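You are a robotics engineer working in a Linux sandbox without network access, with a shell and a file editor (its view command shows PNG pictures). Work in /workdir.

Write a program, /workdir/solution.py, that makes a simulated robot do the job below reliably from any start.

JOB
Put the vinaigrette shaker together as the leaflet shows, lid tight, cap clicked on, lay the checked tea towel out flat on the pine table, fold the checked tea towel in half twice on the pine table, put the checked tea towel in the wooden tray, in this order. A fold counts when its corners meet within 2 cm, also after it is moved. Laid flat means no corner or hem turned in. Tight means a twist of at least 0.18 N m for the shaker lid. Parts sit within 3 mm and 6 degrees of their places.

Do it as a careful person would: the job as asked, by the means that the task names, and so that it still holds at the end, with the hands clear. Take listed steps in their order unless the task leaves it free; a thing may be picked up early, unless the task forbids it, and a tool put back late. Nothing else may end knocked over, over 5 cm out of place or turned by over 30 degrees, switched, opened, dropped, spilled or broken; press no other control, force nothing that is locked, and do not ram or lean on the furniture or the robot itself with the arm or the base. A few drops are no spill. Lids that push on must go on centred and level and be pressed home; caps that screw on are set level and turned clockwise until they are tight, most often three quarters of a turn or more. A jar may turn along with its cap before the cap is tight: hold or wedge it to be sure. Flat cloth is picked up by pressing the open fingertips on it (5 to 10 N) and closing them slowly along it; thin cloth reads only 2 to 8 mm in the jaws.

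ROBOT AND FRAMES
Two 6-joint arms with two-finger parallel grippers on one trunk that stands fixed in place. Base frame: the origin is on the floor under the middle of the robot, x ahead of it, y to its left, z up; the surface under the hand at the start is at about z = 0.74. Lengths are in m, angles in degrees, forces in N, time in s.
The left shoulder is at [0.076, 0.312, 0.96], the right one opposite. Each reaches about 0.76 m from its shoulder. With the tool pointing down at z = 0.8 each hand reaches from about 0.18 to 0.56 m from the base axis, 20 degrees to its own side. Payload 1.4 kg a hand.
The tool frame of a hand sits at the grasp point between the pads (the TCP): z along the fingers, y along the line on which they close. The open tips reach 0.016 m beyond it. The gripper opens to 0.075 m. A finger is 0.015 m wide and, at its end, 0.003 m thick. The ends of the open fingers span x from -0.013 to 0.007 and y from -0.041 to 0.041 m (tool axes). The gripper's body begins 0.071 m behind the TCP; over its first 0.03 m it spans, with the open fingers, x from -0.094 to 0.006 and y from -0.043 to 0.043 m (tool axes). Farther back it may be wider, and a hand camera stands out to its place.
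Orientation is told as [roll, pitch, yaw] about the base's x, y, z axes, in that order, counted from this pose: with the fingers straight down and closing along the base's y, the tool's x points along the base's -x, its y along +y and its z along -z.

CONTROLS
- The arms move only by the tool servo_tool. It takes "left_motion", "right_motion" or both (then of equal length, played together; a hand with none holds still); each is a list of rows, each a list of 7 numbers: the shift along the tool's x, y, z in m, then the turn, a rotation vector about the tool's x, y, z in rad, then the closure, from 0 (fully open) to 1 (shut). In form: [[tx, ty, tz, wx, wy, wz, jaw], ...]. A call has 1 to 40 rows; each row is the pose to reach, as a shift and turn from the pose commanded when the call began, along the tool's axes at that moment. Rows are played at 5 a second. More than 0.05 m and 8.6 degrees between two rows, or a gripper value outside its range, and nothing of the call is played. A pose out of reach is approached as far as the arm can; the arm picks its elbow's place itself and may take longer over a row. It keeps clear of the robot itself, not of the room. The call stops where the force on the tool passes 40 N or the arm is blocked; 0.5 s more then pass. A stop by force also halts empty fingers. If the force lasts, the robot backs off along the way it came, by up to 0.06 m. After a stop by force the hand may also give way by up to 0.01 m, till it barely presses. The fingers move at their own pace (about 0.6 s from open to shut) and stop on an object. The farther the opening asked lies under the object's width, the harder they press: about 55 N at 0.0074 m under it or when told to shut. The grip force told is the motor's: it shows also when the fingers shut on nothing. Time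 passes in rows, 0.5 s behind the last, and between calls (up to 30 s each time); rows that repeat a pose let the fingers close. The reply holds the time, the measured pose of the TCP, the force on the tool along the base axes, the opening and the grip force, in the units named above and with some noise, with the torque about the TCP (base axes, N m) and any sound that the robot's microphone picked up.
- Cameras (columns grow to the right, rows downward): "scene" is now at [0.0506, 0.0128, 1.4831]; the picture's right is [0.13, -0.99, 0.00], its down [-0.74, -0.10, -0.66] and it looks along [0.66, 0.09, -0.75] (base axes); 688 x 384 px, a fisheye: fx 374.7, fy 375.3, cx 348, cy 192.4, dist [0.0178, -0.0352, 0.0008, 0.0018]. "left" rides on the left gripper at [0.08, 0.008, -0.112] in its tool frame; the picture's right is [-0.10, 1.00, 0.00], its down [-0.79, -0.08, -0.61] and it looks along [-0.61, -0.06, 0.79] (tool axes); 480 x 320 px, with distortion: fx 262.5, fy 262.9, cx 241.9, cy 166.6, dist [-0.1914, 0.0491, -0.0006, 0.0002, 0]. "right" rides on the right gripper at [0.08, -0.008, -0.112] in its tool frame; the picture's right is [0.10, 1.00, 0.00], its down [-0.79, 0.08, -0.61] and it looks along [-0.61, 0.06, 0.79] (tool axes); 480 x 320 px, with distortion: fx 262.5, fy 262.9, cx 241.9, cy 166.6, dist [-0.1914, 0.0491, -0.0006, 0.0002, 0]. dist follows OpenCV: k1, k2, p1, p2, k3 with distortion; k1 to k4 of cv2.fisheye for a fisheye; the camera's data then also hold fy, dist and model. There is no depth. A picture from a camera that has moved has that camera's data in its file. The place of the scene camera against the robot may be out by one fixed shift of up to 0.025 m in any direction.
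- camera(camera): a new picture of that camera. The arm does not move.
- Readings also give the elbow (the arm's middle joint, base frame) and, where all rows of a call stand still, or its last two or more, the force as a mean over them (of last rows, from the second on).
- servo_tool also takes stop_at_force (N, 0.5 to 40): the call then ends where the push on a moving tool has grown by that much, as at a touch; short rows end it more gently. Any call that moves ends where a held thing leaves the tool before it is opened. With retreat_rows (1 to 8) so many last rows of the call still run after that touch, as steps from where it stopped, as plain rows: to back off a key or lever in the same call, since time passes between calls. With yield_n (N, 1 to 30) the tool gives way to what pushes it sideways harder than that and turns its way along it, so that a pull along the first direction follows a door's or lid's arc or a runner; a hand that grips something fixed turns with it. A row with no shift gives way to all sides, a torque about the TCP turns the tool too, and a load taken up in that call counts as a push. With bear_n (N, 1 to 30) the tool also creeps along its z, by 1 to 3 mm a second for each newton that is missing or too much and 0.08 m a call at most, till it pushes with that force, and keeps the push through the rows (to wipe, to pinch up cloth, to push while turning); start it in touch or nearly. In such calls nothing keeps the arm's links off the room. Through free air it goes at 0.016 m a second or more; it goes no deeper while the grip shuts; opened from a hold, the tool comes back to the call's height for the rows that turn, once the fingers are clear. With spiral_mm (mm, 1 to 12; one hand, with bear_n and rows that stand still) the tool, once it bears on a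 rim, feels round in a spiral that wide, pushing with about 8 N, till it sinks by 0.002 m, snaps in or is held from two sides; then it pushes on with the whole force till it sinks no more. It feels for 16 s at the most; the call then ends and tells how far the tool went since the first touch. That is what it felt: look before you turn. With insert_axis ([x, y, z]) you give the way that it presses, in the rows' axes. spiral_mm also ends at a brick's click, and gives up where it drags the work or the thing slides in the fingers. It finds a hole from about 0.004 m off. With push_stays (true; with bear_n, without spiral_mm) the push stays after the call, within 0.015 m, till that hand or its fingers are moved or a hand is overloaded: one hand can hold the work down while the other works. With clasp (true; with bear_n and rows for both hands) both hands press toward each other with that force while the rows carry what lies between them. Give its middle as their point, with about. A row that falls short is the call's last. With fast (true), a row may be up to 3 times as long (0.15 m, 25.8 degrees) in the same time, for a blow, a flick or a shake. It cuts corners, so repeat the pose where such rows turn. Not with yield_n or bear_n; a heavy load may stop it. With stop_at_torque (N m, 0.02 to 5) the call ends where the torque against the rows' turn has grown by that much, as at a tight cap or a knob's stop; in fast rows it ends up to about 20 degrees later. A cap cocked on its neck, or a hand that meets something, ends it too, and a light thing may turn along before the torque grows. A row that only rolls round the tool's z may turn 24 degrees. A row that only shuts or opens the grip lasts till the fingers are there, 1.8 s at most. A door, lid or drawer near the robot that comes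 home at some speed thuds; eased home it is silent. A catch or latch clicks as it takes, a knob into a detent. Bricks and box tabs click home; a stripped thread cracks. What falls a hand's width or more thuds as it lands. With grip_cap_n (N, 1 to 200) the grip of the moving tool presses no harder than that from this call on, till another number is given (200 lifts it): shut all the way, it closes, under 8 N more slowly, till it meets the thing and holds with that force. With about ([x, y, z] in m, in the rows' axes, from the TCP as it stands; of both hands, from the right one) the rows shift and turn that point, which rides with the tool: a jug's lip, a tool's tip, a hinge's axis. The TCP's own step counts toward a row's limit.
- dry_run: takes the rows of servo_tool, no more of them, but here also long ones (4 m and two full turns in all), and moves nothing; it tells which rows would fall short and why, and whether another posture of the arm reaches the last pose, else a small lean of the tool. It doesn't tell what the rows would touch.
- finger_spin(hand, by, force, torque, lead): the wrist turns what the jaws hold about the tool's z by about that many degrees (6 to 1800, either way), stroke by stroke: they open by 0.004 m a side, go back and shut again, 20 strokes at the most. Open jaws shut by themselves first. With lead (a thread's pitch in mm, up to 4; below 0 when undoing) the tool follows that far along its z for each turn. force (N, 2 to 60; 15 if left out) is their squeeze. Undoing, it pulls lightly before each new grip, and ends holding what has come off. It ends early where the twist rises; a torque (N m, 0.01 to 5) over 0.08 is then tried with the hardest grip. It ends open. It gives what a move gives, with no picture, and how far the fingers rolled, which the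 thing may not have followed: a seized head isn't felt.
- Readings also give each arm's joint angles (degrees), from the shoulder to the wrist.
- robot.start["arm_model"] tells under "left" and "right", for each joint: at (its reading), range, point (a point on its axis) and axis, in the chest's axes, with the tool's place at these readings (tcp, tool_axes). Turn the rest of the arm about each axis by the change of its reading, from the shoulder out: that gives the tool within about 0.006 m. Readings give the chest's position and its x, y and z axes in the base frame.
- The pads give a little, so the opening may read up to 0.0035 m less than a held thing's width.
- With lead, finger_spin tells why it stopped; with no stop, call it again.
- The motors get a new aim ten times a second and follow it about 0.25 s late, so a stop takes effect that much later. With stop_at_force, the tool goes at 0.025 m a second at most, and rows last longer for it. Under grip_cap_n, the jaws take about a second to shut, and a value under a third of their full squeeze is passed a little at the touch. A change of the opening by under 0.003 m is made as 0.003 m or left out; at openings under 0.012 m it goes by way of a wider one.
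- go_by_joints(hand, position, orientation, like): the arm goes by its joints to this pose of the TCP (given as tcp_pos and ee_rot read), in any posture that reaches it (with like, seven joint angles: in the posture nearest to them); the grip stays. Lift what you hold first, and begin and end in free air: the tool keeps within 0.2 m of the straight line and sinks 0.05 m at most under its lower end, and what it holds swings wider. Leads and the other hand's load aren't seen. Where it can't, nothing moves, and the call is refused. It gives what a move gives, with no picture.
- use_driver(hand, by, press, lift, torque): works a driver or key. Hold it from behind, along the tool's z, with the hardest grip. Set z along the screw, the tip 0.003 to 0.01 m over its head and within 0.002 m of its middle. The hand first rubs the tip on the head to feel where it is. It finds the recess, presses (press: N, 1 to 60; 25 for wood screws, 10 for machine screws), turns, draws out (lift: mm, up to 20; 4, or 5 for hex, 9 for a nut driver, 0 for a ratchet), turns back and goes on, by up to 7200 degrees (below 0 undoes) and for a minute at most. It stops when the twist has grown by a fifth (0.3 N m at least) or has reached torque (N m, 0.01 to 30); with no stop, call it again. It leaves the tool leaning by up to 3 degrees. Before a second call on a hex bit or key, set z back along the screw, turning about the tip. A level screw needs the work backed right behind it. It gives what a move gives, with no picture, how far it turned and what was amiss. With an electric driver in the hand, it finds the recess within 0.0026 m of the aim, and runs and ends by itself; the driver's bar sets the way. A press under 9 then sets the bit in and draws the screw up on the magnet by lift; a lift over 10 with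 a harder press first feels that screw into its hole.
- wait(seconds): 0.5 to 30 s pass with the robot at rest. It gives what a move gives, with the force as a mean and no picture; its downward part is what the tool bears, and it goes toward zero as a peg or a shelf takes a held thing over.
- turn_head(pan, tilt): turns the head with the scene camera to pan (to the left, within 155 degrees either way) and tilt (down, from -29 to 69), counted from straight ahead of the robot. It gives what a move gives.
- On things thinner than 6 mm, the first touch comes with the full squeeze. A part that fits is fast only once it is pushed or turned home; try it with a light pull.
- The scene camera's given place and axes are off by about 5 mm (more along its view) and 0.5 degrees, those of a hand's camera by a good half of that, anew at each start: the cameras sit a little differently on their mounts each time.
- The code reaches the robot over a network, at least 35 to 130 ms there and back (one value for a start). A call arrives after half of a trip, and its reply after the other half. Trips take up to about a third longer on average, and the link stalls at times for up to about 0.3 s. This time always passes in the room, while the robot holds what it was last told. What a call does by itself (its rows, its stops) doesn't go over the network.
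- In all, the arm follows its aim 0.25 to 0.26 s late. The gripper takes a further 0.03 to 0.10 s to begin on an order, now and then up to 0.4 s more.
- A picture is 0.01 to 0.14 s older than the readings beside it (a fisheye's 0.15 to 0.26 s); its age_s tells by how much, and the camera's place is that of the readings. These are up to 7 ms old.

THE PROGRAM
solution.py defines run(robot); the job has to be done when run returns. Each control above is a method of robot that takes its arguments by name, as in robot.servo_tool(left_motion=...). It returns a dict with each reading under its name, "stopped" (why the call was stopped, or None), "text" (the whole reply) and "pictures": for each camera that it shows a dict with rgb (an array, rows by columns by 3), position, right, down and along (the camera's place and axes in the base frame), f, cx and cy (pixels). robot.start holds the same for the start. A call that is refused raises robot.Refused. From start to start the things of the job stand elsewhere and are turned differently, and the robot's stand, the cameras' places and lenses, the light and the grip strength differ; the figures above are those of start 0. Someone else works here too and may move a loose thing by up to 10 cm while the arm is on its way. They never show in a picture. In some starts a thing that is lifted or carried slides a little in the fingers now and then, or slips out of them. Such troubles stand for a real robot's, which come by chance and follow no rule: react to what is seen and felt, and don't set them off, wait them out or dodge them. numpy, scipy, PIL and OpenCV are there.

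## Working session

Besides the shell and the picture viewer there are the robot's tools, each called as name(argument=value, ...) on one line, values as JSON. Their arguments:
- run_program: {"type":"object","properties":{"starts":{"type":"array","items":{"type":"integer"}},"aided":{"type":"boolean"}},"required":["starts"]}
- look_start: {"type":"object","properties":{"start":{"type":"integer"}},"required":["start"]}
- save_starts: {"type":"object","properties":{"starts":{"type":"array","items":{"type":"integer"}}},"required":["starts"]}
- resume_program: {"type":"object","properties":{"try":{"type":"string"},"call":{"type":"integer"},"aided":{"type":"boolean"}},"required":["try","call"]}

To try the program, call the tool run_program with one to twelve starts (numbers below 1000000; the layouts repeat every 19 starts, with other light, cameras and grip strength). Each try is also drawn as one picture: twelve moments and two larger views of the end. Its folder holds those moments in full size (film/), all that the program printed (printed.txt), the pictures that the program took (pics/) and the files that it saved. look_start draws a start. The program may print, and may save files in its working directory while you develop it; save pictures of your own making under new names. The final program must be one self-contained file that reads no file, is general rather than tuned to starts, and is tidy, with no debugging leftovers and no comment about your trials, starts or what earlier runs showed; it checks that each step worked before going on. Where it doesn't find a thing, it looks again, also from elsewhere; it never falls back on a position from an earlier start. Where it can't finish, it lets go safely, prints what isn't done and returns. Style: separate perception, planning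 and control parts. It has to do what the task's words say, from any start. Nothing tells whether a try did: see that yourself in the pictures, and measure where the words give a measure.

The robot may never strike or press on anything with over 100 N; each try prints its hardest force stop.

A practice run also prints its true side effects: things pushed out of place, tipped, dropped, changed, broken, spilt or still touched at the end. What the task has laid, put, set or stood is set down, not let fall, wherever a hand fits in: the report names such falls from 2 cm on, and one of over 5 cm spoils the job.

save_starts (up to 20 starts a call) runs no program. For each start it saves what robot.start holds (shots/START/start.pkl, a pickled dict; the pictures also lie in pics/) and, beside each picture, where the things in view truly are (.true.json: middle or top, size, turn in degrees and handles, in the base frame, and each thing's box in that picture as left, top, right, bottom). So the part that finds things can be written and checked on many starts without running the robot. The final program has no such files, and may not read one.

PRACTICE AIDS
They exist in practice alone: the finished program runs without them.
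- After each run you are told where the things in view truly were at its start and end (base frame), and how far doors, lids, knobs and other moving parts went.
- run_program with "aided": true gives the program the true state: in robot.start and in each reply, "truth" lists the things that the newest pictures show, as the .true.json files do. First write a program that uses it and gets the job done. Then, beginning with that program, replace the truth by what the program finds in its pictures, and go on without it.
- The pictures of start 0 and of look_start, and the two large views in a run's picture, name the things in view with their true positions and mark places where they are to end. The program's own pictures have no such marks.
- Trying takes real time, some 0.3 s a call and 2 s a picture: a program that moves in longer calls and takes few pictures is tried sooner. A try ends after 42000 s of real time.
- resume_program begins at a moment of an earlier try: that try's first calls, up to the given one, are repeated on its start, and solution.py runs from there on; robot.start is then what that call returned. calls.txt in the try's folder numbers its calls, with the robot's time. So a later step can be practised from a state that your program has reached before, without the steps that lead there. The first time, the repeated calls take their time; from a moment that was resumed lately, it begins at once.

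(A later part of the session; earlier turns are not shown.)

```bash
cd /workdir/dev && python3 - <<'E'
s=open('a5.py').read()
s=s.replace("""c=np.array([float(x) for x in re.findall(r'-?\\d\\.\\d*',l.split('top')[1])[1:13]]).reshape(4,3)""","""c=np.array([float(x) for x in re.findall(r'-?\\d+',l.split('hang')[1])[:12]]).reshape(4,3)/1000+(0,0,TABLE)""")
open('a5.py','w').write(s)
E
python3 a5.py 136 137 | grep -v "^19[7]\|^20[1358]"
```

```text
190:394 run 28 hi x[158 177] z[373 377] lo x[159 162] z[50 40] len 427  406 aA 0.96 NR. NL. FL. FR. 
191:400 run 42 hi x[167 214] z[375 382] lo x[166 164] z[31 60] len 488  413 aA 0.97 NR. NL. FL. FR. 
191:651 run 42 hi x[175 204] z[383 387] lo x[172 180] z[41 53] len 491  663 aA 0.98 NR. NL. FL(-214z11) FR. 
192:430 run 42 hi x[160 203] z[373 371] lo x[169 227] z[49 42] len 485  441 bA 0.99 NR. NL. FL. FR. 
192:774 run 42 hi x[164 201] z[362 379] lo x[152 179] z[31 58] len 472  784 aA 0.98 NR. NL. FL. FR. 
193:388 run 32 hi x[174 180] z[349 378] lo x[158 161] z[29 77] len 490  400 aA 0.93 NR. NL(210z13) FL. FR(1126z1) 
193:475 run 32 hi x[179 160] z[364 377] lo x[160 161] z[53 73] len 486  486 bA 0.91 NR. NL(124z19) FL(318z22) FR(831z1) 
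193:546 run 32 hi x[172 156] z[332 378] lo x[190 161] z[35 57] len 492  556 aA 0.93 NR. NL. FL. FR(3031z1) 
193:679 run 32 hi x[164 181] z[354 388] lo x[167 166] z[57 70] len 488  690 bA 0.88 NR. NL. FL(1210z18) FR(5524z1) far30
194:684 run 8 hi x[159 194] z[352 362] lo x[183 158] z[44 52] len 486  695 aA 0.91 NR. NL. FL(101z1) FR(45-1z7) far22
194:749 run 8 hi x[181 169] z[342 361] lo x[165 165] z[59 55] len 492  760 aA 0.95 NR. NL. FL. FR(56-2z1) 
199:311 run 42 hi x[188 172] z[364 372] lo x[160 168] z[51 75] len 489  322 bA 0.86 NR. NL. FL(314z5) FR(1126z3) far25
199:398 run 42 hi x[201 201] z[360 373] lo x[161 187] z[73 61] len 481  410 aA 0.85 NR. NL. FL(030z1) FR(1044z2) far32
199:512 run 42 hi x[203 205] z[356 367] lo x[161 212] z[68 63] len 491  524 aA 0.83 NR. NL. FL(241z5) FR(1339z5) far40
199:720 run 42 hi x[172 191] z[361 391] lo x[228 187] z[52 45] len 475  731 aA 0.89 NR. NL. FL. FR(3015z1) far11
200:697 run 42 hi x[171 172] z[385 375] lo x[190 176] z[40 50] len 487  708 bA 0.91 NR. NL. FL(1819z11) FR. far14
200:763 run 42 hi x[171 166] z[375 361] lo x[203 237] z[37 72] len 456  774 aA 0.78 NR. NL(8424z3) FL(3938z1) FR(-212z7) far23 left46
204:318 run 42 hi x[162 179] z[367 384] lo x[167 161] z[84 66] len 313  329 oA 0.83
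204:474 run 42 hi x[177 172] z[382 346] lo x[173 191] z[30 69] len 469  486 aA 0.9 NR(-519z9) NL. FL(118z1) FR. right10
204:538 run 42 hi x[178 174] z[375 388] lo x[161 182] z[54 62] len 467  549 bA 0.92 NR(621z27) NL. FL(614z1) FR. right10
204:654 run 42 hi x[171 170] z[390 362] lo x[162 170] z[40 45] len 472  665 aA 0.92 NR. NL. FL(324z1) FR(14-9z15) 
204:691 run 42 hi x[169 176] z[373 373] lo x[163 178] z[32 49] len 479  702 bA 0.95 NR. NL. FL(-316z2) FR. 
206:438 run 5 hi x[182 182] z[368 340] lo x[167 161] z[75 109] len 494  449 aA 0.9 NR. NL(18-1z28) FL(3310z1) FR(2718z1) far35
206:528 run 5 hi x[176 202] z[366 334] lo x[161 172] z[68 105] len 491  538 aA 0.89 NR. NL. FL. FR(3037z6) far37
209:399 run 28 hi x[161 185] z[355 355] lo x[181 163] z[53 63] len 483  411 bA 0.96 NR. NL. FL. FR(265z1) 
211:413 run 42 hi x[188 191] z[358 391] lo x[189 223] z[75 40] len 485  425 bA 0.97 NR. NL. FL. FR. 
212:449 run 36 hi x[154 190] z[363 357] lo x[159 161] z[20 82] len 487  462 aA 0.97 NR. NL. FL. FR(187z19) 
212:699 run 36 hi x[156 180] z[357 374] lo x[186 160] z[103 33] len 482  711 oA 0.88 NR. NL. FL(1819z29) FR(60-13z20) far31
213:365 run 12 hi x[180 171] z[386 365] lo x[206 215] z[48 44] len 483  376 oA 0.97 NR(18-4z1) NL. FL. FR. 
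213:419 run 12 hi x[180 185] z[365 370] lo x[183 169] z[29 51] len 497  431 aA 0.98 NR. NL. FL. FR. 
217:406 run 42 hi x[177 171] z[380 375] lo x[171 175] z[43 37] len 488  416 bA 0.99 NR. NL. FL. FR. 
190:363 run 28 hi x[597 578] z[358 370] lo x[574 601] z[45 86] len 473  373 oB 0.92 NR(5176z10) NL. FL. FR. right9
191:367 run 42 hi x[562 585] z[375 377] lo x[569 589] z[100 59] len 472  377 oB 0.94 NR. NL. FL. FR. 
191:613 run 42 hi x[580 600] z[372 359] lo x[602 669] z[118 120] len 475  624 oB 0.9 NR(29-5z4) NL. FL. FR. near39
192:393 run 42 hi x[618 591] z[399 379] lo x[635 643] z[52 92] len 450  403 oB 0.91 NR(39126z5) NL. FL. FR. right13
192:739 run 42 hi x[575 600] z[368 354] lo x[618 627] z[107 59] len 489  749 oB 0.92 NR(12-17z7) NL(-519z8) FL. FR. 
193:333 run 32 hi x[585 588] z[370 360] lo x[641 632] z[68 39] len 445  343 oB 0.97 NR. NL(18-4z14) FL. FR(910z21) 
193:423 run 32 hi x[576 587] z[381 368] lo x[609 633] z[97 92] len 477  435 aB 0.81 NR(3614z12) NL(1912z12) FL(19-1z11) FR(1425z1) near53 left16
193:513 run 32 hi x[586 573] z[379 358] lo x[634 664] z[100 93] len 456  524 bB 0.93 NR(20-2z6) NL(12-4z9) FL. FR. near14
193:576 run 32 hi x[575 594] z[367 343] lo x[633 628] z[104 88] len 460  587 aB 0.84 NR(331z5) NL(3215z17) FL(27-3z16) FR(313z1) near38 left31
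193:650 run 32 hi x[582 578] z[379 357] lo x[615 595] z[77 81] len 484  660 oB 0.9 NR. NL. FL(26-3z9) FR(41-2z1) far9
193:713 run 32 hi x[580 586] z[360 360] lo x[633 612] z[67 96] len 480  723 aB 0.97 NR. NL. FL. FR. 
194:381 run 8 hi x[562 549] z[369 402] lo x[617 585] z[86 77] len 482  391 oB 0.96 NR. NL. FL. FR. 
194:651 run 8 hi x[582 563] z[369 393] lo x[596 584] z[87 84] len 483  662 oB 0.94 NR. NL. FL. FR(25-5z1) 
194:717 run 8 hi x[567 562] z[377 378] lo x[601 558] z[89 57] len 479  728 aB 0.83 NR(-3424z20) NL(41-3z12) FL(35-2z1) FR(72-6z1) far56
194:807 run 8 hi x[559 561] z[358 356] lo x[599 594] z[81 55] len 490  818 aB 0.92 NR. NL. FL(24-5z6) FR(30-10z1) far19
199:264 run 42 hi x[581 588] z[378 357] lo x[658 638] z[100 69] len 486  274 oB 0.89 NR. NL. FL(331z1) FR(1423z7) 
199:364 run 42 hi x[588 592] z[341 372] lo x[626 627] z[90 58] len 481  375 aB 0.88 NR. NL(-713z1) FL(243z1) FR(580z1) far17
199:434 run 42 hi x[581 598] z[372 363] lo x[644 629] z[111 47] len 479  445 aB 0.91 NR. NL. FL(253z1) FR(645z1) far14
199:481 run 42 hi x[580 616] z[367 355] lo x[622 621] z[75 60] len 489  492 aB 0.89 NR. NL. FL(252z1) FR(634z1) far16
199:592 run 42 hi x[584 621] z[374 380] lo x[627 590] z[117 76] len 445  603 oB 0.74 NR(-113z3) NL(3744z11) FL(6110z6) FR(19-3z1) near26 left66
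199:688 run 42 hi x[595 590] z[374 373] lo x[620 649] z[131 91] len 487  699 oB 0.87 NR(2015z1) NL(177z2) FL. FR(17-2z1) near37
200:369 run 42 hi x[617 590] z[366 382] lo x[615 623] z[61 88] len 476  380 oB 0.97 NR. NL. FL. FR. 
200:664 run 42 hi x[598 580] z[374 350] lo x[630 648] z[56 122] len 432  674 oB 0.88 NR. NL(71-1z3) FL(412z1) FR. near9
200:730 run 42 hi x[598 602] z[354 357] lo x[620 637] z[58 112] len 482  741 aB 0.9 NR. NL(-129z1) FL(4410z1) FR. 
204:442 run 42 hi x[598 589] z[369 344] lo x[692 628] z[106 81] len 430  453 oB 0.87 NR(2766z11) NL(-1512z15) FL. FR. 
204:506 run 42 hi x[593 618] z[366 353] lo x[668 629] z[131 82] len 478  517 bB 0.81 NR(4141z27) NL(289z2) FL. FR. near39
204:579 run 42 hi x[595 598] z[363 375] lo x[678 627] z[105 80] len 472  589 aB 0.94 NR(521z23) NL. FL. FR. 
204:735 run 42 hi x[606 597] z[357 344] lo x[604 613] z[68 60] len 476  745 aB 0.97 NR. NL. FL. FR. 
206:397 run 5 hi x[546 555] z[377 355] lo x[600 574] z[75 28] len 484  407 oB 0.87 NR. NL(28-2z23) FL(58-6z1) FR(58-7z1) far34
206:488 run 5 hi x[545 562] z[391 388] lo x[606 589] z[87 59] len 472  498 aB 0.89 NR. NL(6533z17) FL(561z1) FR(2622z2) far33
206:619 run 5 hi x[544 580] z[354 329] lo x[620 566] z[72 44] len 455  629 oB 0.92 NR(23-3z9) NL(23-5z13) FL. FR(229z23) near10
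207:349 run 40 hi x[605 597] z[354 375] lo x[626 649] z[37 95] len 483  359 oB 0.98 NR. NL. FL. FR. 
209:347 run 28 hi x[589 585] z[373 390] lo x[560 633] z[61 102] len 463  357 oB 0.9 NR(1534z1) NL. FL. FR(5511z1) right30
209:476 run 28 hi x[585 591] z[382 355] lo x[590 622] z[67 80] len 492  487 aB 0.93 NR. NL. FL(557z1) FR(331z1) far20
209:518 run 28 hi x[578 578] z[378 360] lo x[589 598] z[72 76] len 493  529 aB 0.98 NR. NL. FL. FR(173z1) 
210:640 run 42 hi x[568 609] z[379 373] lo x[635 629] z[103 71] len 480  650 oB 0.97 NR. NL. FL. FR. 
211:373 run 42 hi x[581 604] z[377 370] lo x[580 625] z[84 78] len 469  384 oB 0.84 NR(63-7z12) NL. FL. FR(534z6) near33 right28
212:339 run 36 hi x[584 590] z[377 364] lo x[616 597] z[101 59] len 472  349 oB 0.95 NR. NL(10-2z16) FL. FR(6538z1) 
212:383 run 36 hi x[602 587] z[351 395] lo x[647 612] z[98 70] len 481  393 aB 0.95 NR. NL(513z23) FL(20-2z1) FR(164z7) 
212:543 run 36 hi x[601 603] z[374 364] lo x[629 586] z[84 88] len 479  554 aB 0.96 NR. NL. FL. FR(4127z1) 
214:637 run 42 hi x[587 612] z[363 378] lo x[617 639] z[84 105] len 493  647 oB 0.93 NR. NL(3327z1) FL. FR. 
215:517 run 42 hi x[572 588] z[375 393] lo x[619 613] z[77 150] len 318  527 oB 0.82 NR. NL(7615z12) FL(34169z6) FR. left60
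215:564 run 42 hi x[577 588] z[363 393] lo x[595 610] z[86 193] len 326  575 bB 0.74 NR(16-5z3) NL(7522z4) FL(47167z16) FR. near42 left56
215:649 run 42 hi x[575 585] z[362 370] lo x[594 610] z[69 58] len 486  659 oB 0.94 NR. NL(50-2z21) FL. FR. 
216:387 run 39 hi x[569 592] z[382 386] lo x[601 583] z[66 88] len 477  397 oB 0.96 NR. NL(-111z25) FL. FR. 
217:364 run 42 hi x[618 591] z[350 363] lo x[657 606] z[74 49] len 396  374 oB 0.8 NR(5157z3) NL. FL. FR(369z1) right71
```

```bash
cd /workdir/dev && cat > w4.py <<'E'
from env import *
from v9 import mark
ims=[]
for a in sys.argv[3:]:
    r,ns=a.split(':'); r=glob.glob(f'/workdir/runs/{r.replace("_","_start")}')[0].split('/')[-1]; L=load_log(r)
    for n in map(int,ns.split(',')):
        v=[v for v in L['views'] if v.fisheye and v.call<=n][-1]
        im=cv2.resize(mark(v)[0:340,150:580],None,fx=1.4,fy=1.4,interpolation=cv2.INTER_CUBIC)
        cv2.putText(im,f"{r[9:]}:{v.call}",(4,24),0,0.9,(255,255,0),2); ims.append(im)
show(ims,int(sys.argv[1]),float(sys.argv[2]))
E
python3 w4.py 4 0.85 137_212:383,400,543,449 137_209:476 137_206:397 136_194:651,807 136_199:434 137_214:637 137_210:640 136_193:650
```

```text
(no output)
```

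View /workdir/view/a.png

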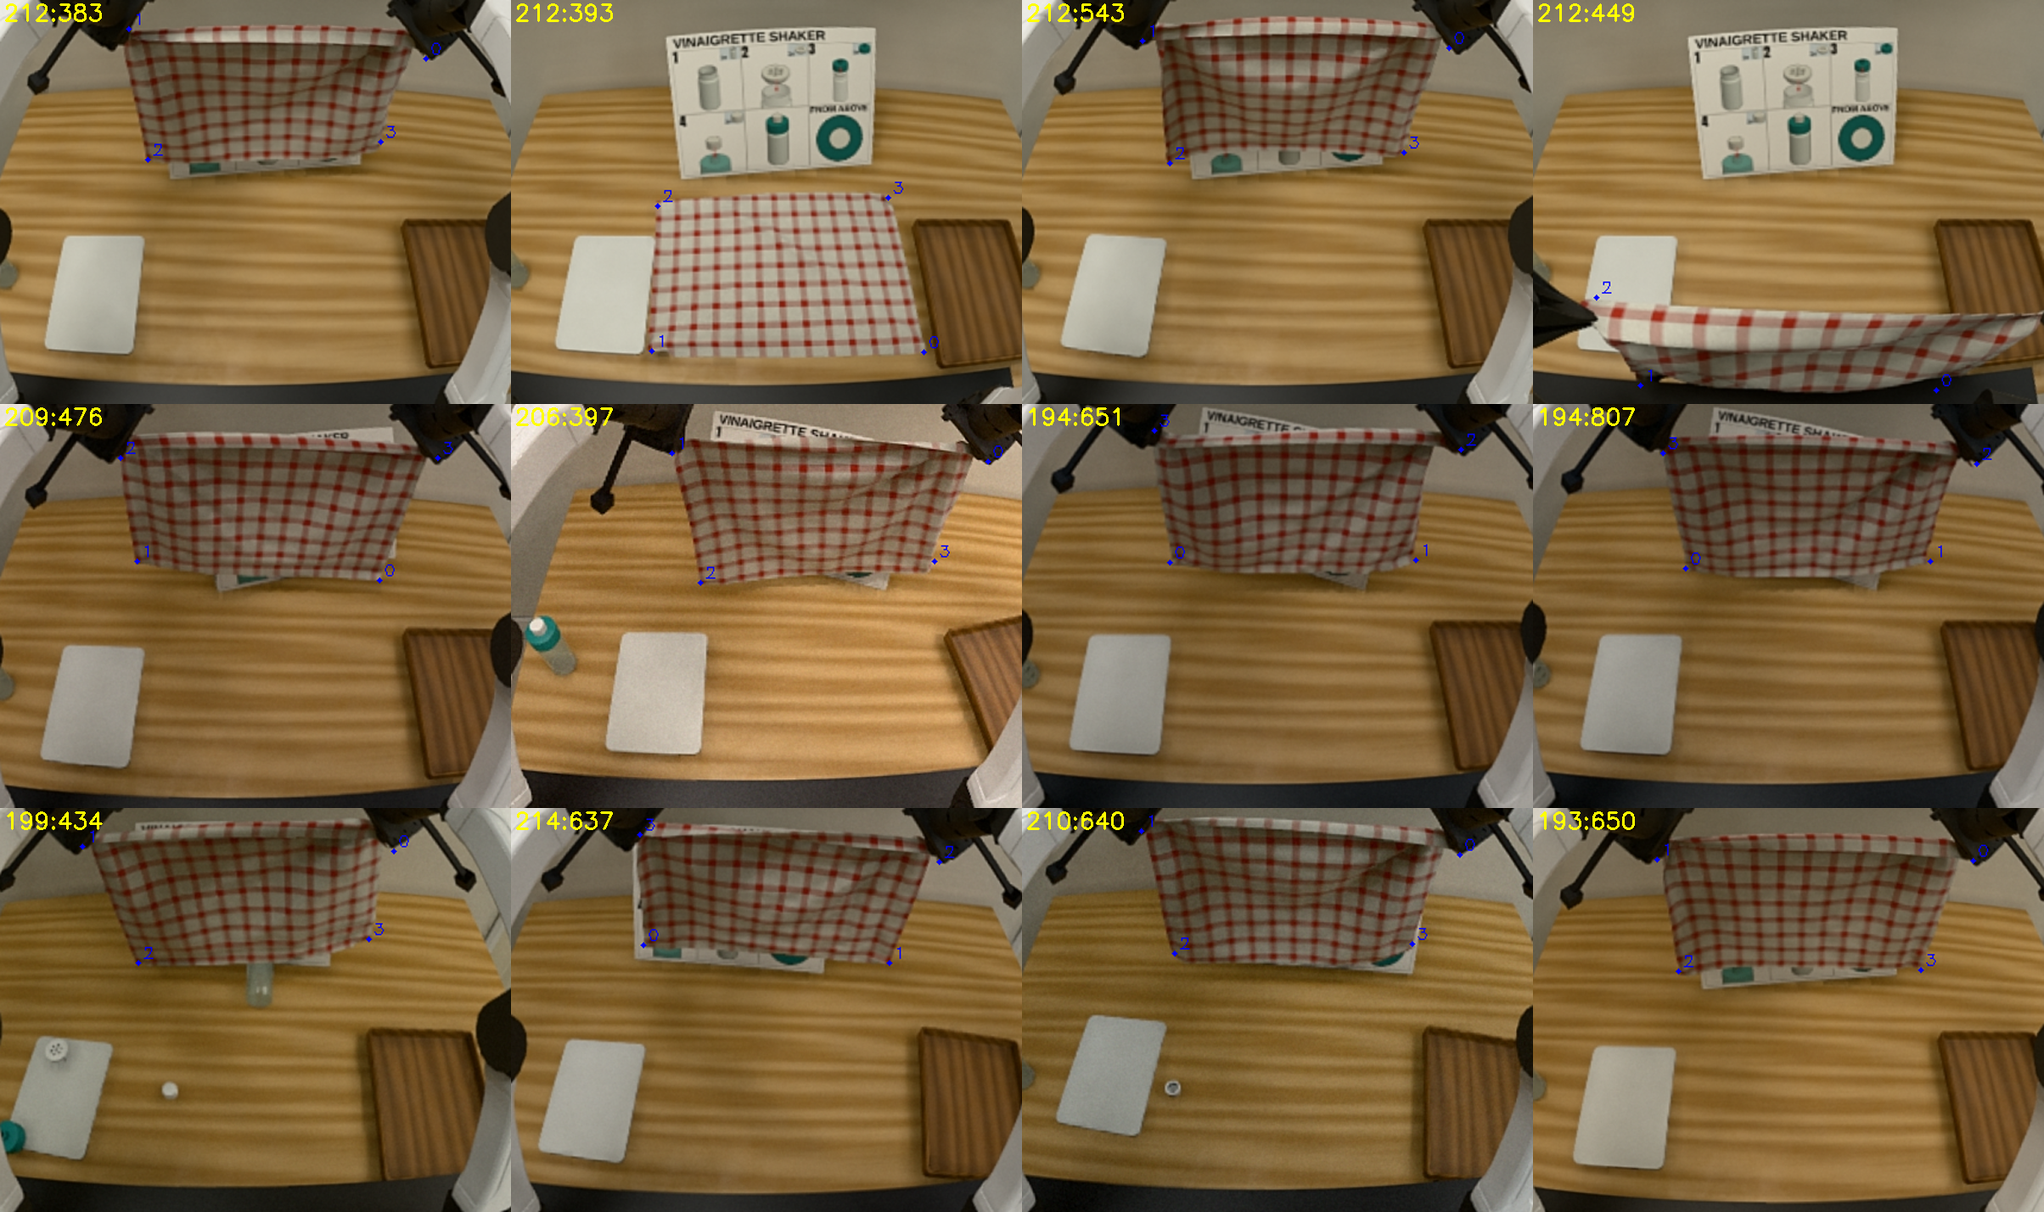

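```bash
cd /workdir/dev && grep -n "def draping" -A8 src/32_cloth_planning.py; python3 - <<'E'
from env import *
for a in ((0.318,0.042,0.018),(0.283,0.077,0.03),(0.283,0.04,0.03)): print([tuple(mm(s)) for s in laying(*a)])
print(USUAL_TOWEL,NEAREST_HEM)
E
grep -h " landed " ../runs/137_start21[02]/trace.txt; sed -n '/^def plan_carry/,/^def laying/p' src/32_cloth_planning.py | head -150
```

```text
304:def draping(height, tension):
305-    """How far short of its end a hand is that holds cloth at this height, with the weight of `tension` pulling it back."""
306-    hanging = math.sqrt(height * height + 2 * height * tension)
307-    return hanging - tension * math.asinh(hanging / tension)
308-
309-
310-def laying(drop, run_in, doubt, drag=0.028):
311-    """The (distance from the end, height) stations of hands that lay out cloth which hangs `drop` below them.
312-
[(-360, 366), (-360, 336), (-322, 300), (-249, 270), (-212, 245), (-179, 220), (-149, 195), (-122, 170), (-97, 145), (-75, 120), (-56, 95), (-38, 70), (-23, 45), (0, 8)]
[(-360, 343), (-360, 313), (-291, 253), (-198, 223), (-164, 198), (-134, 173), (-107, 148), (-83, 123), (-62, 98), (-43, 73), (-27, 48), (0, 8)]
[(-323, 343), (-323, 313), (-287, 253), (-198, 223), (-164, 198), (-134, 173), (-107, 148), (-83, 123), (-62, 98), (-43, 73), (-27, 48), (0, 8)]
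(0.35, 0.49) 0.235
[642] landed [[221, -270, 27], [271, 209, 15], [610, 179, 3], [552, -316, 9]] []
[729] landed [3, 0, 7] [-3.59 -2.53  4.35]
[341] landed [[238, -320, 18], [253, 160, 26], [564, 181, 1], [518, -281, 1]] []
[385] landed [[237, -319, 3], [293, 135, 25], [561, 169, 1], [568, -321, 6]] []
[451] landed [[231, -316, 1], [270, 173, 25], [588, 163, 29], [556, -302, 29]] []
[545] landed [[242, -323, 6], [259, 160, 21], [566, 174, 1], [542, -294, 1]] []
[702] landed [[562, -330, 12], [569, 159, 12], [227, 159, 5], [271, -330, 11]] []
def plan_carry(arms, ways):
    """The poses along {arm: [Station]}. The hands lean as far as reach and the room between them call for."""
    tracks, routes, count = subdivided(ways), {arm: [] for arm in ways}, len(ways)
    low, high = np.tile(Chain.LOW + 2, count), np.tile(Chain.HIGH - 2, count)
    joints = np.clip(vec(*(arm.goal for arm in tracks)), low + 0.1, high - 0.1)
    for stations in zip(*tracks.values()):
        stations, last = dict(zip(tracks, stations)), joints
        joints = least_squares(lambda q: vec(strain(arms, dict(zip(tracks, q.reshape(-1, 6))), stations), (q - last) / 40),
                               last, bounds=(low, high), x_scale=10, ftol=1e-3, max_nfev=25).x
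        for (arm, station), q in zip(stations.items(), joints.reshape(-1, 6)):
            routes[arm].append(arm.chain.true_pose(q, arm.errors))
            if norm(routes[arm][-1].to_base(TIPS) - station.point) > 0.03:
                raise Trouble(f"the {arm.name} arm does not reach {np.round(station.point, 2)}")
    return routes


def footing(layout, point, margin=0.008):
    """The point on the table, or on the board where that lies within a margin."""
    return at_height(point, TABLE + BOARD_HEIGHT * (layout.board.distance(point) < margin))


def plan_pinch(arms, arm, point, yaws, room, gap):
    """A pose with both fingertips level on a point, at one of the yaws, a list of (cost, yaw); or None."""
    options, point = [], footing(room.layout, point)
    for (cost, yaw), pitch in itertools.product(yaws, (0, 8, -8, 16, -16, 24, -24, 32, -32, 40, -40)):
        pose = tips_at(point, tool_axes(yaw, pitch))
        cost += abs(pitch) / 24 + (pitch / 24) ** 2 + awkwardness(arm, pose, room, gap, sink=PRESS_DEPTH)
        if cost < math.inf:
            spare = min(arm_gap(arms, {arm: each}) for each in (pose, pose.raised(0.04)))
            options.append((cost + 8 * max(1 - spare / 0.04, 0) if spare > 0.005 else math.inf, pose))
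    return best(options)


def astride(corner, facing=None):
    """The yaws at which the fingers stand on either side of a corner; by choice with the camera
    over the cloth if `facing` is true, and on the other side if it is false."""
    inward = bearing(corner.inward)
    return [(abs(turn) / 12 + 6 * (facing is not None and facing != (side == 180)), inward + side + turn)
            for side in (0, 180) for turn in (0, 15, -15, 30, -30, 45, -45)]


def first_corners(cloth):
    """Where to take a heap, in the order of how likely each place is one of the towel's own corners."""
    if not len(cloth.contour):
        return []
    corners = sorted(cloth.corners, key=lambda corner: (not corner.sound, corner.angle > 105, abs(corner.angle - 90) if corner.sound else -corner.tip[0]))
    tips = [replace(tip, inward=heading(way + 180)) for way in (0, -90, 90, 180) if (tip := cloth.tip_toward(heading(way)))]
    lies_ahead = np.ptp(cloth.contour[:, 0]) > np.ptp(cloth.contour[:, 1])
    return [corner for corner in corners if corner.sound] + tips[:int(lies_ahead)] + corners + tips


def upper_half(cloth, left, right):
    """Which half lies on top when the towel trails toward the robot, doubled between corners at these two points.

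    It is the one whose stripes show in the middle: 1 if its corner lies to the left, -1 to the right, 0 if unsure.
    """
    way = bearing(left - right)
    checks = (cloth.checks - (left + right)[:2] / 2) @ np.array([heading(way)[:2], heading(way + 90)[:2]]).T
    checks = checks[(abs(checks[:, 0]) < 0.13) & (checks[:, 1] < 0.08)]
    pairs = cKDTree(checks).query_pairs(1.3 * CHECK, output_type="ndarray")
    slants = np.angle((checks[pairs[:, 1]] - checks[pairs[:, 0]]) @ (1, 1j), deg=True) % 180
    families = [slants[abs(slants - middle) < 30] for middle in (45, 135)]
    if min(map(len, families)) < 4:
        return 0
    skew = 180 - sum(map(np.median, families))
    trace("upper", skew)  #DBG
    return int(np.sign(skew)) if abs(skew) > 4 else 0


def third_corner(cloth, held, upper):
    """The corner of the upper half when the towel is doubled between two hands at {arm: point}.

    Returns the arm that a short hem joins to it, and the corner; None if it does not show.
    """
    options = []
    for corner, (arm, other) in itertools.product(cloth.corners, itertools.permutations(held)):
        if arm.side != -upper and 0.38 < norm(corner.tip - held[other]) < 0.49 and 0.18 < norm(corner.tip - held[arm]) < 0.36:
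            run = len(cloth.run_to(corner).points)
            trace("third", arm.name, round(corner.angle), corner.sound, run, near_truth(corner.tip, 0.03))  #DBG
            options.append((-run if run >= (4 if upper else 18) else math.inf, (arm, corner)))
    return best(options)


def plan_landing(arms, arm, station, onward, room):
    """The station, leant so that both fingertips stand level on the table and can go on by a shift."""
    pose = plan_pinch(arms, arm, station.point + onward, [(abs(turn) / 8, station.yaw + turn) for turn in (0, 15, -15, 30, -30)], room, 0.05)
    if pose is None:
        return station
    return Station(station.point, station.yaw + wrap(yaw_of(pose) - station.yaw), lean_of(pose))


def plan_setting_down(layout, stations):
    """The ways on which hands at {arm: Station} draw a towel to the middle of the bare pine."""
    middle, points = np.mean(lane(layout)), [station.point for station in stations.values()]
    half = min(norm(points[0] - points[-1]) / 2, 0.2)
    asides = (half, half) if len(points) > 1 else (-0.08, 0.1)
    return {arm: [replace(station, point=at_height(station.point, max(station.point[2], TABLE + 0.12)))]
            + [Station(vec(x, middle + arm.side * aside, TABLE + height), np.clip(station.yaw, -70, 70), UPRIGHT)
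               for x, aside, height in zip((0.34, 0.46), asides, (0.3, 0.08))] for arm, station in stations.items()}


@dataclass
class Ridge:
    """Where a hand gathers a sheet along its edge: at a spot counted from the middle, and `inset` in from there at the
    bearing `inward` from the sheet's axis. The fingers point `pitch` degrees, give or take `leeway`, into the cloth."""
    spot: np.ndarray
    inward: float
    inset: float = 0.012
    pitch: float = 0
    leeway: float = 22


def plan_ridge(arm, point, inward, room, gap, pitch, leeway):
    """A pose that gathers the cloth along a hem, with the fingers pointing about `pitch` into the cloth; or None."""
    for turns in ((0,), (5, -5), (10, -10)):
        poses = [(lean * side, tips_at(footing(room.layout, point), tool_axes(inward + turn + 90 - 90 * side, lean)))
                 for turn, side, lean in itertools.product(turns, (1, -1), range(-42, 43, 3))]
        if choice := best((((lean - pitch) / leeway) ** 2 + 0.5 * awkwardness(arm, pose, room, gap, sink=PRESS_DEPTH), pose)
                          for lean, pose in poses):
            return choice
    return None


def hovering(arm, pose):
    """The pose over another from which the hand's camera has a good view of what lies about the fingertips' place."""
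    averted = max(-pose.R[2, 0], 0)
    swung = pose.turned(rotation(pose.R[:, 1] * 24 * averted), pose.to_base(Chain.WRIST)).shifted(vec(0, 0.04 * averted * arm.side, 0))
    return overhead(arm, swung, pose.p[2] + 0.065)


def plan_look(arm, point, inward, room):
    """A pose in which the hand's camera is right over a corner of the cloth, by choice with its gripper off the bearing `inward`."""
    options = []
    for yaw, pitch, height in itertools.product(range(-180, 180, 15), (26, 20, 14), (0.21, 0.24)):
        axes = tool_axes(yaw, -pitch)
        pose = Pose(point + rotation(axes[:, 1] * (pitch - 26)) @ UP * height - axes @ arm.mount.p, axes)
        options.append((awkwardness(arm, pose, room, WIDEST) - pitch / 12 + height / 0.05 - min(abs(wrap(yaw - inward)), 90) / 45, pose))
    if best(options) is None:
        raise Trouble("the towel's corners are out of reach")
    return best(options)


def any_yaw(arm, point):
    return [(abs(turn) / 45, arm.outward(point) + turn) for turn in range(-90, 91, 15)]


def plan_stroke(arms, arm, corner, room, gap):
    """The poses of fingertips that start on the cloth and turn a raised corner outward and down; or None."""
    for last in (0.012, 0.02):
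        end = corner.tip + corner.inward * last
```

```bash
cd /workdir/dev && grep -n "def play" -A62 src/40_control.py; grep -n "def follow" -A42 src/40_control.py; grep -n "ROW_SHIFT" src/*.py; python3 d1.py 137_start206 387 391 | cut -c1-400
```

```text
136:    def play(self, tracks, hold=2, free=True, **options):
137-        """Plays tracks of equal length, {arm: [Step]}. Tells whether a stop asked for in `options` came."""
138-        rows = {arm: self._rows(arm, steps + steps[-1:] * hold) for arm, steps in tracks.items()}
139-        rows = self._refined(rows)
140-        count = len(next(iter(rows.values()))) - 1
141-        for first in range(0, count, 40):
142-            batch = {arm: track[first:first + 41] for arm, track in rows.items()}
143-            motions = {arm.name + "_motion": self._relative(arm, track) for arm, track in batch.items()}
144-            for arm, track in batch.items():
145-                arm.aim, arm.course, step = track[-1]
146-                arm.goal, arm.gap, arm.load = step.q, step.gap, step.push
147-            if self._servo(list(batch), motions, options):
148-                return True
149-            for arm, track in batch.items():
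150-                if free:
151-                    arm.check_aim()
152-                if "bear_n" in options:
153-                    arm.lose_aim()
154-                elif free and hold and first + 40 >= count and not arm.load.any() and norm(arm.force) < 4:
155-                    arm.learn(arm.goal - track[max(len(track) - hold - 5, 0)][2].q)
156-        return False
157-
158-    def _servo(self, arms, motions, options):
159-        reply = self.call("servo_tool", **motions, **options)
160-        stopped = reply["stopped"]
161-        if stopped or "out of reach" in reply["text"]:
162-            for arm in arms:
163-                arm.lose_aim()
164-        if max(map(float, re.findall(r"short by ([\d.]+) m", reply["text"])), default=0) > 0.012:
165-            raise Trouble("the arm fell short of its way")
166-        if stopped and "left the tool" in stopped:
167-            raise Dropped(stopped)
168-        if stopped and not {"stop_at_force", "stop_at_torque"} & set(options):
169-            raise Trouble(f"the arm was stopped: {stopped}")
170-        return bool(stopped)
171-
172-    @staticmethod
173-    def _rows(arm, steps):
174-        """The aims that make the soft, sticky joints pass through the steps."""
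175-        rows, course, last = [(arm.aim, arm.course, Step(arm.goal, arm.gap, arm.load))], arm.course, arm.goal
176-        for step in steps:
177-            course = np.clip(course + (step.q - last) / 0.06, -1, 1)
178-            last = step.q
179-            aim = step.q + arm.lead(step.q, course) + arm.chain.deflection(step.q, step.push)
180-            rows.append((np.clip(aim, Chain.LOW + 0.5, Chain.HIGH - 0.5), course, step))
181-        return rows
182-
183-    def _refined(self, rows):
184-        """Splits rows that are longer than the servo takes."""
185-        parts = 1
186-        for arm, track in rows.items():
187-            poses = [arm.chain.forward(row[0]) for row in track]
188-            sizes = [max(norm(b.p - a.p) / self.ROW_SHIFT, norm(rotvec_of(a.R.T @ b.R)) / self.ROW_TURN)
189-                     for a, b in zip(poses, poses[1:])]
190-            parts = np.maximum(parts, np.ceil(sizes)).astype(int)
191-        return {arm: track[:1] + [(a[0] + (b[0] - a[0]) * k / n, b[1], b[2])
192-                                  for a, b, n in zip(track, track[1:], parts) for k in range(1, n + 1)]
193-                for arm, track in rows.items()}
194-
195-    def _relative(self, arm, track):
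196-        origin = arm.chain.forward(track[0][0]).inverse()
197-        rows = []
198-        for aim, _, step in track[1:]:
204:    def follow(self, routes, pace=0.03, gap=None, push=None, least=1, **options):
205-        """Takes the arms together along {arm: [Pose]}, by their joints from pose to pose."""
206-        knots = {}
207-        for arm, poses in routes.items():
208-            usable = {0: arm.goal, **{k: q for k, q in enumerate(map(arm.joints_for, poses), 1) if arm.chain.margin(q) >= 0}}
209-            if len(poses) not in usable:
210-                raise Trouble(f"a pose is out of the {arm.name} arm's reach")
211-            knots[arm] = np.array([np.interp(range(len(poses) + 1), list(usable), column) for column in zip(*usable.values())]).T
212-        lengths = np.max([[self._length(arm, a, b, pace) for a, b in zip(q, q[1:])]
213-                          for arm, q in knots.items()], axis=0)
214-        marks = np.r_[0, np.cumsum(lengths + 1e-6)]
215-        count = max(least, math.ceil(marks[-1]) + (marks[-1] > 2))
216-        shares = np.arange(1, count + 1) / count
217-        places = marks[-1] * (shares - 0.06 * np.sin(2 * np.pi * shares))
218-        tracks = {}
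219-        for arm, q in knots.items():
220-            joints = np.array([np.interp(places, marks, column) for column in q.T]).T
221-            end_gap = arm.gap if gap is None else gap
222-            end_push = np.zeros(3) if push is None else push[arm]
223-            tracks[arm] = [Step(row, arm.gap + (end_gap - arm.gap) * share, arm.load + (end_push - arm.load) * share)
224-                           for row, share in zip(joints, shares)]
225-        return self.play(tracks, **options)
226-
227-    @staticmethod
228-    def _length(arm, a, b, pace):
229-        """The number of rows that the way between two postures takes."""
230-        poses = [arm.chain.forward(a + (b - a) * share) for share in (0, 0.5, 1)]
231-        return sum(max(norm(v.p - u.p) / pace, norm(rotvec_of(u.R.T @ v.R)) / 5.8) for u, v in zip(poses, poses[1:]))
232-
233-    def straight(self, goals, **options):
234-        """Takes the tools together in straight lines to {arm: Pose}."""
235-        count = max(math.ceil(max(norm(pose.p - arm.target.p) / 0.02, norm(rotvec_of(arm.target.R.T @ pose.R)) / 8))
236-                    for arm, pose in goals.items()) or 1
237-        return self.follow({arm: [arm.target.toward(pose, k / count) for k in range(1, count + 1)]
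238-                            for arm, pose in goals.items()}, **options)
239-
240-    def settle(self, goals, within=0.001, tries=6, way=-UP):
241-        """Works off what friction has left between the tools and {arm: Pose}, across `way`.
242-
243-        Tiny moves stick and slip, so the joints back off and ease in again, from the side that
244-        suits a further move along `way`.
245-        """
246-        for attempt in range(tries + 1):
src/40_control.py:100:    ROW_SHIFT, ROW_TURN = 0.048, 8.3
src/40_control.py:188:            sizes = [max(norm(b.p - a.p) / self.ROW_SHIFT, norm(rotvec_of(a.R.T @ b.R)) / self.ROW_TURN)
387 servo_tool l:11r jaw [1.0, 1.0, 1.0, 1.0, 1.0, 1.0, 1.0] r:11r jaw [1.0, 1.0, 1.0, 1.0, 1.0, 1.0, 1.0] | 820.5 open 0.0026 0.0022 grip 9.0 52.1 F [2.5, -1.5, 1.8] [1.9, 2.1, 2.5] 
388 camera  | None open None None grip None None F None None 
389 servo_tool l:24r jaw [1.0, 1.0, 1.0, 1.0, 1.0, 1.0, 1.0] r:24r jaw [1.0, 1.0, 1.0, 1.0, 1.0, 1.0, 1.0] | 826.7 open 0.0026 0.0022 grip 8.6 52.2 F [-1.5, -1.6, -1.9] [-1.2, 3.7, -1.2] 
390 camera  | None open None None grip None None F None None 
391 servo_tool l:1r jaw [1.0] r:1r jaw [1.0] | 827.8 open 0.0026 0.0022 grip 8.8 52.3 F [-0.7, -1.9, 0.5] [2.5, 1.5, 1.2] 
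```

```bash
cd /workdir/dev && cat > ch.py <<'E'
import numpy as np,cv2
def sim(paths,Ls,curl,damp,T=3.0,mu=0.25,lb=0.018,n=18,rec=None):
    # paths: (B,K,2) rows at 0.2 s
    B=len(paths); d=(np.array(Ls)/n)[:,None]; dt=2e-4; g=9.81
    x=paths[:,:1,:]+np.stack([np.zeros((B,n+1)),-d*np.arange(n+1)],-1); v=0*x; h=paths[:,0].copy(); h1=h.copy()
    rest=np.zeros((B,n-1)); rest[:,-2]=np.radians(curl); k=4e6; kb=g*lb**3/d**2; fr=[]
    for i in range(-int(1.0/dt),int(T/dt)):
        t=max(i*dt,0)/0.2; j=min(int(t),paths.shape[1]-2); c=paths[:,j]+(paths[:,j+1]-paths[:,j])*min(t-j,1)
        h1+=(c-h1)*dt/0.06; vh=(h1-h)/0.06; h+=vh*dt
        e=np.diff(x,axis=1); l=np.linalg.norm(e,axis=-1); u=e/l[...,None]; nn=np.stack([-u[...,1],u[...,0]],-1); dv=np.diff(v,axis=1)
        a=np.arctan2(u[...,1],u[...,0]); w=(dv*nn).sum(-1)/l
        m=kb*(np.sin(np.diff(a,axis=1)-rest)+0.02*np.diff(w,axis=1)); M=np.zeros((B,n)); M[:,:-1]+=m; M[:,1:]-=m
        f=(k*(l-d)+300*(dv*u).sum(-1))[...,None]*u-(M/l)[...,None]*nn
        F=np.zeros_like(x); F[:,:-1]+=f; F[:,1:]-=f; F[...,1]-=g; F-=(np.array(damp)[:,None,None] if i>0 else 12)*v
        N=np.maximum(-x[...,1]*2e5-600*v[...,1],0)*(x[...,1]<0); F[...,1]+=N; F[...,0]-=mu*N*np.tanh(v[...,0]/0.01)
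        v+=F*dt; v[:,0]=vh; x+=v*dt; x[:,0]=h
        if i>=0 and i%500==0: fr.append(x.copy())
    return np.array(fr)
def draw(fr,names,cols=4):
    ims=[]
    for b in range(fr.shape[1]):
        im=np.full((400,520,3),255,np.uint8)
        for k,f in enumerate(fr[:,b]): cv2.polylines(im,[np.int32(np.c_[(f[:,0]-0.15)*1000,390-f[:,1]*1000])],False,(int(255*k/len(fr)),0,255-int(255*k/len(fr))),1,cv2.LINE_AA)
        for xx in (0.225,0.575): cv2.line(im,(int((xx-.15)*1000),380),(int((xx-.15)*1000),400),(0,160,0),2)
        cv2.putText(im,names[b],(3,14),0,.45,(0,0,0)); ims.append(im)
    while len(ims)%cols: ims.append(ims[0]*0)
    cv2.imwrite('/workdir/view/a.png',np.vstack([np.hstack(ims[i:i+cols]) for i in range(0,len(ims),cols)]))
def pad(p,K=30): return np.array(p+p[-1:]*(K-len(p)))/1000
if __name__=='__main__':
    tail=[(310,95),(290,60),(270,30),(250,8)]
    w=np.array([(610, 366), (610, 336), (572, 300), (499, 270), (462, 245), (429, 220), (399, 195), (372, 170), (347, 145), (325, 120)]); s=np.r_[0,np.cumsum(np.linalg.norm(np.diff(w,axis=0),axis=1))]
    P={'slow':[(np.interp(q,s,w[:,0]),np.interp(q,s,w[:,1])) for q in np.arange(0,s[-1],16)],
       'quick':[(600,345),(560,320),(522,290),(486,258),(450,226),(414,194),(378,162),(344,128)]+tail,
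       'fl1':[(400,350),(448,345),(496,340),(460,308),(434,268),(410,226),(385,185),(355,145)]+tail,
       'fl2':[(390,355),(445,348),(500,340),(460,280),(420,215),(385,175),(350,135)]+tail}
    C=[(n,L,c,dm) for n in P for L,c,dm in ((.3,0,.5),(.3,-140,.5),(.3,-140,3),(.325,-140,1))]
    fr=sim(np.array([pad(P[c[0]]) for c in C]),*zip(*[c[1:] for c in C]),T=3.6); draw(fr,[str(c) for c in C])
E
time python3 ch.py
```

```text
real	0m2.800s
user	0m2.799s
sys	0m0.046s
```

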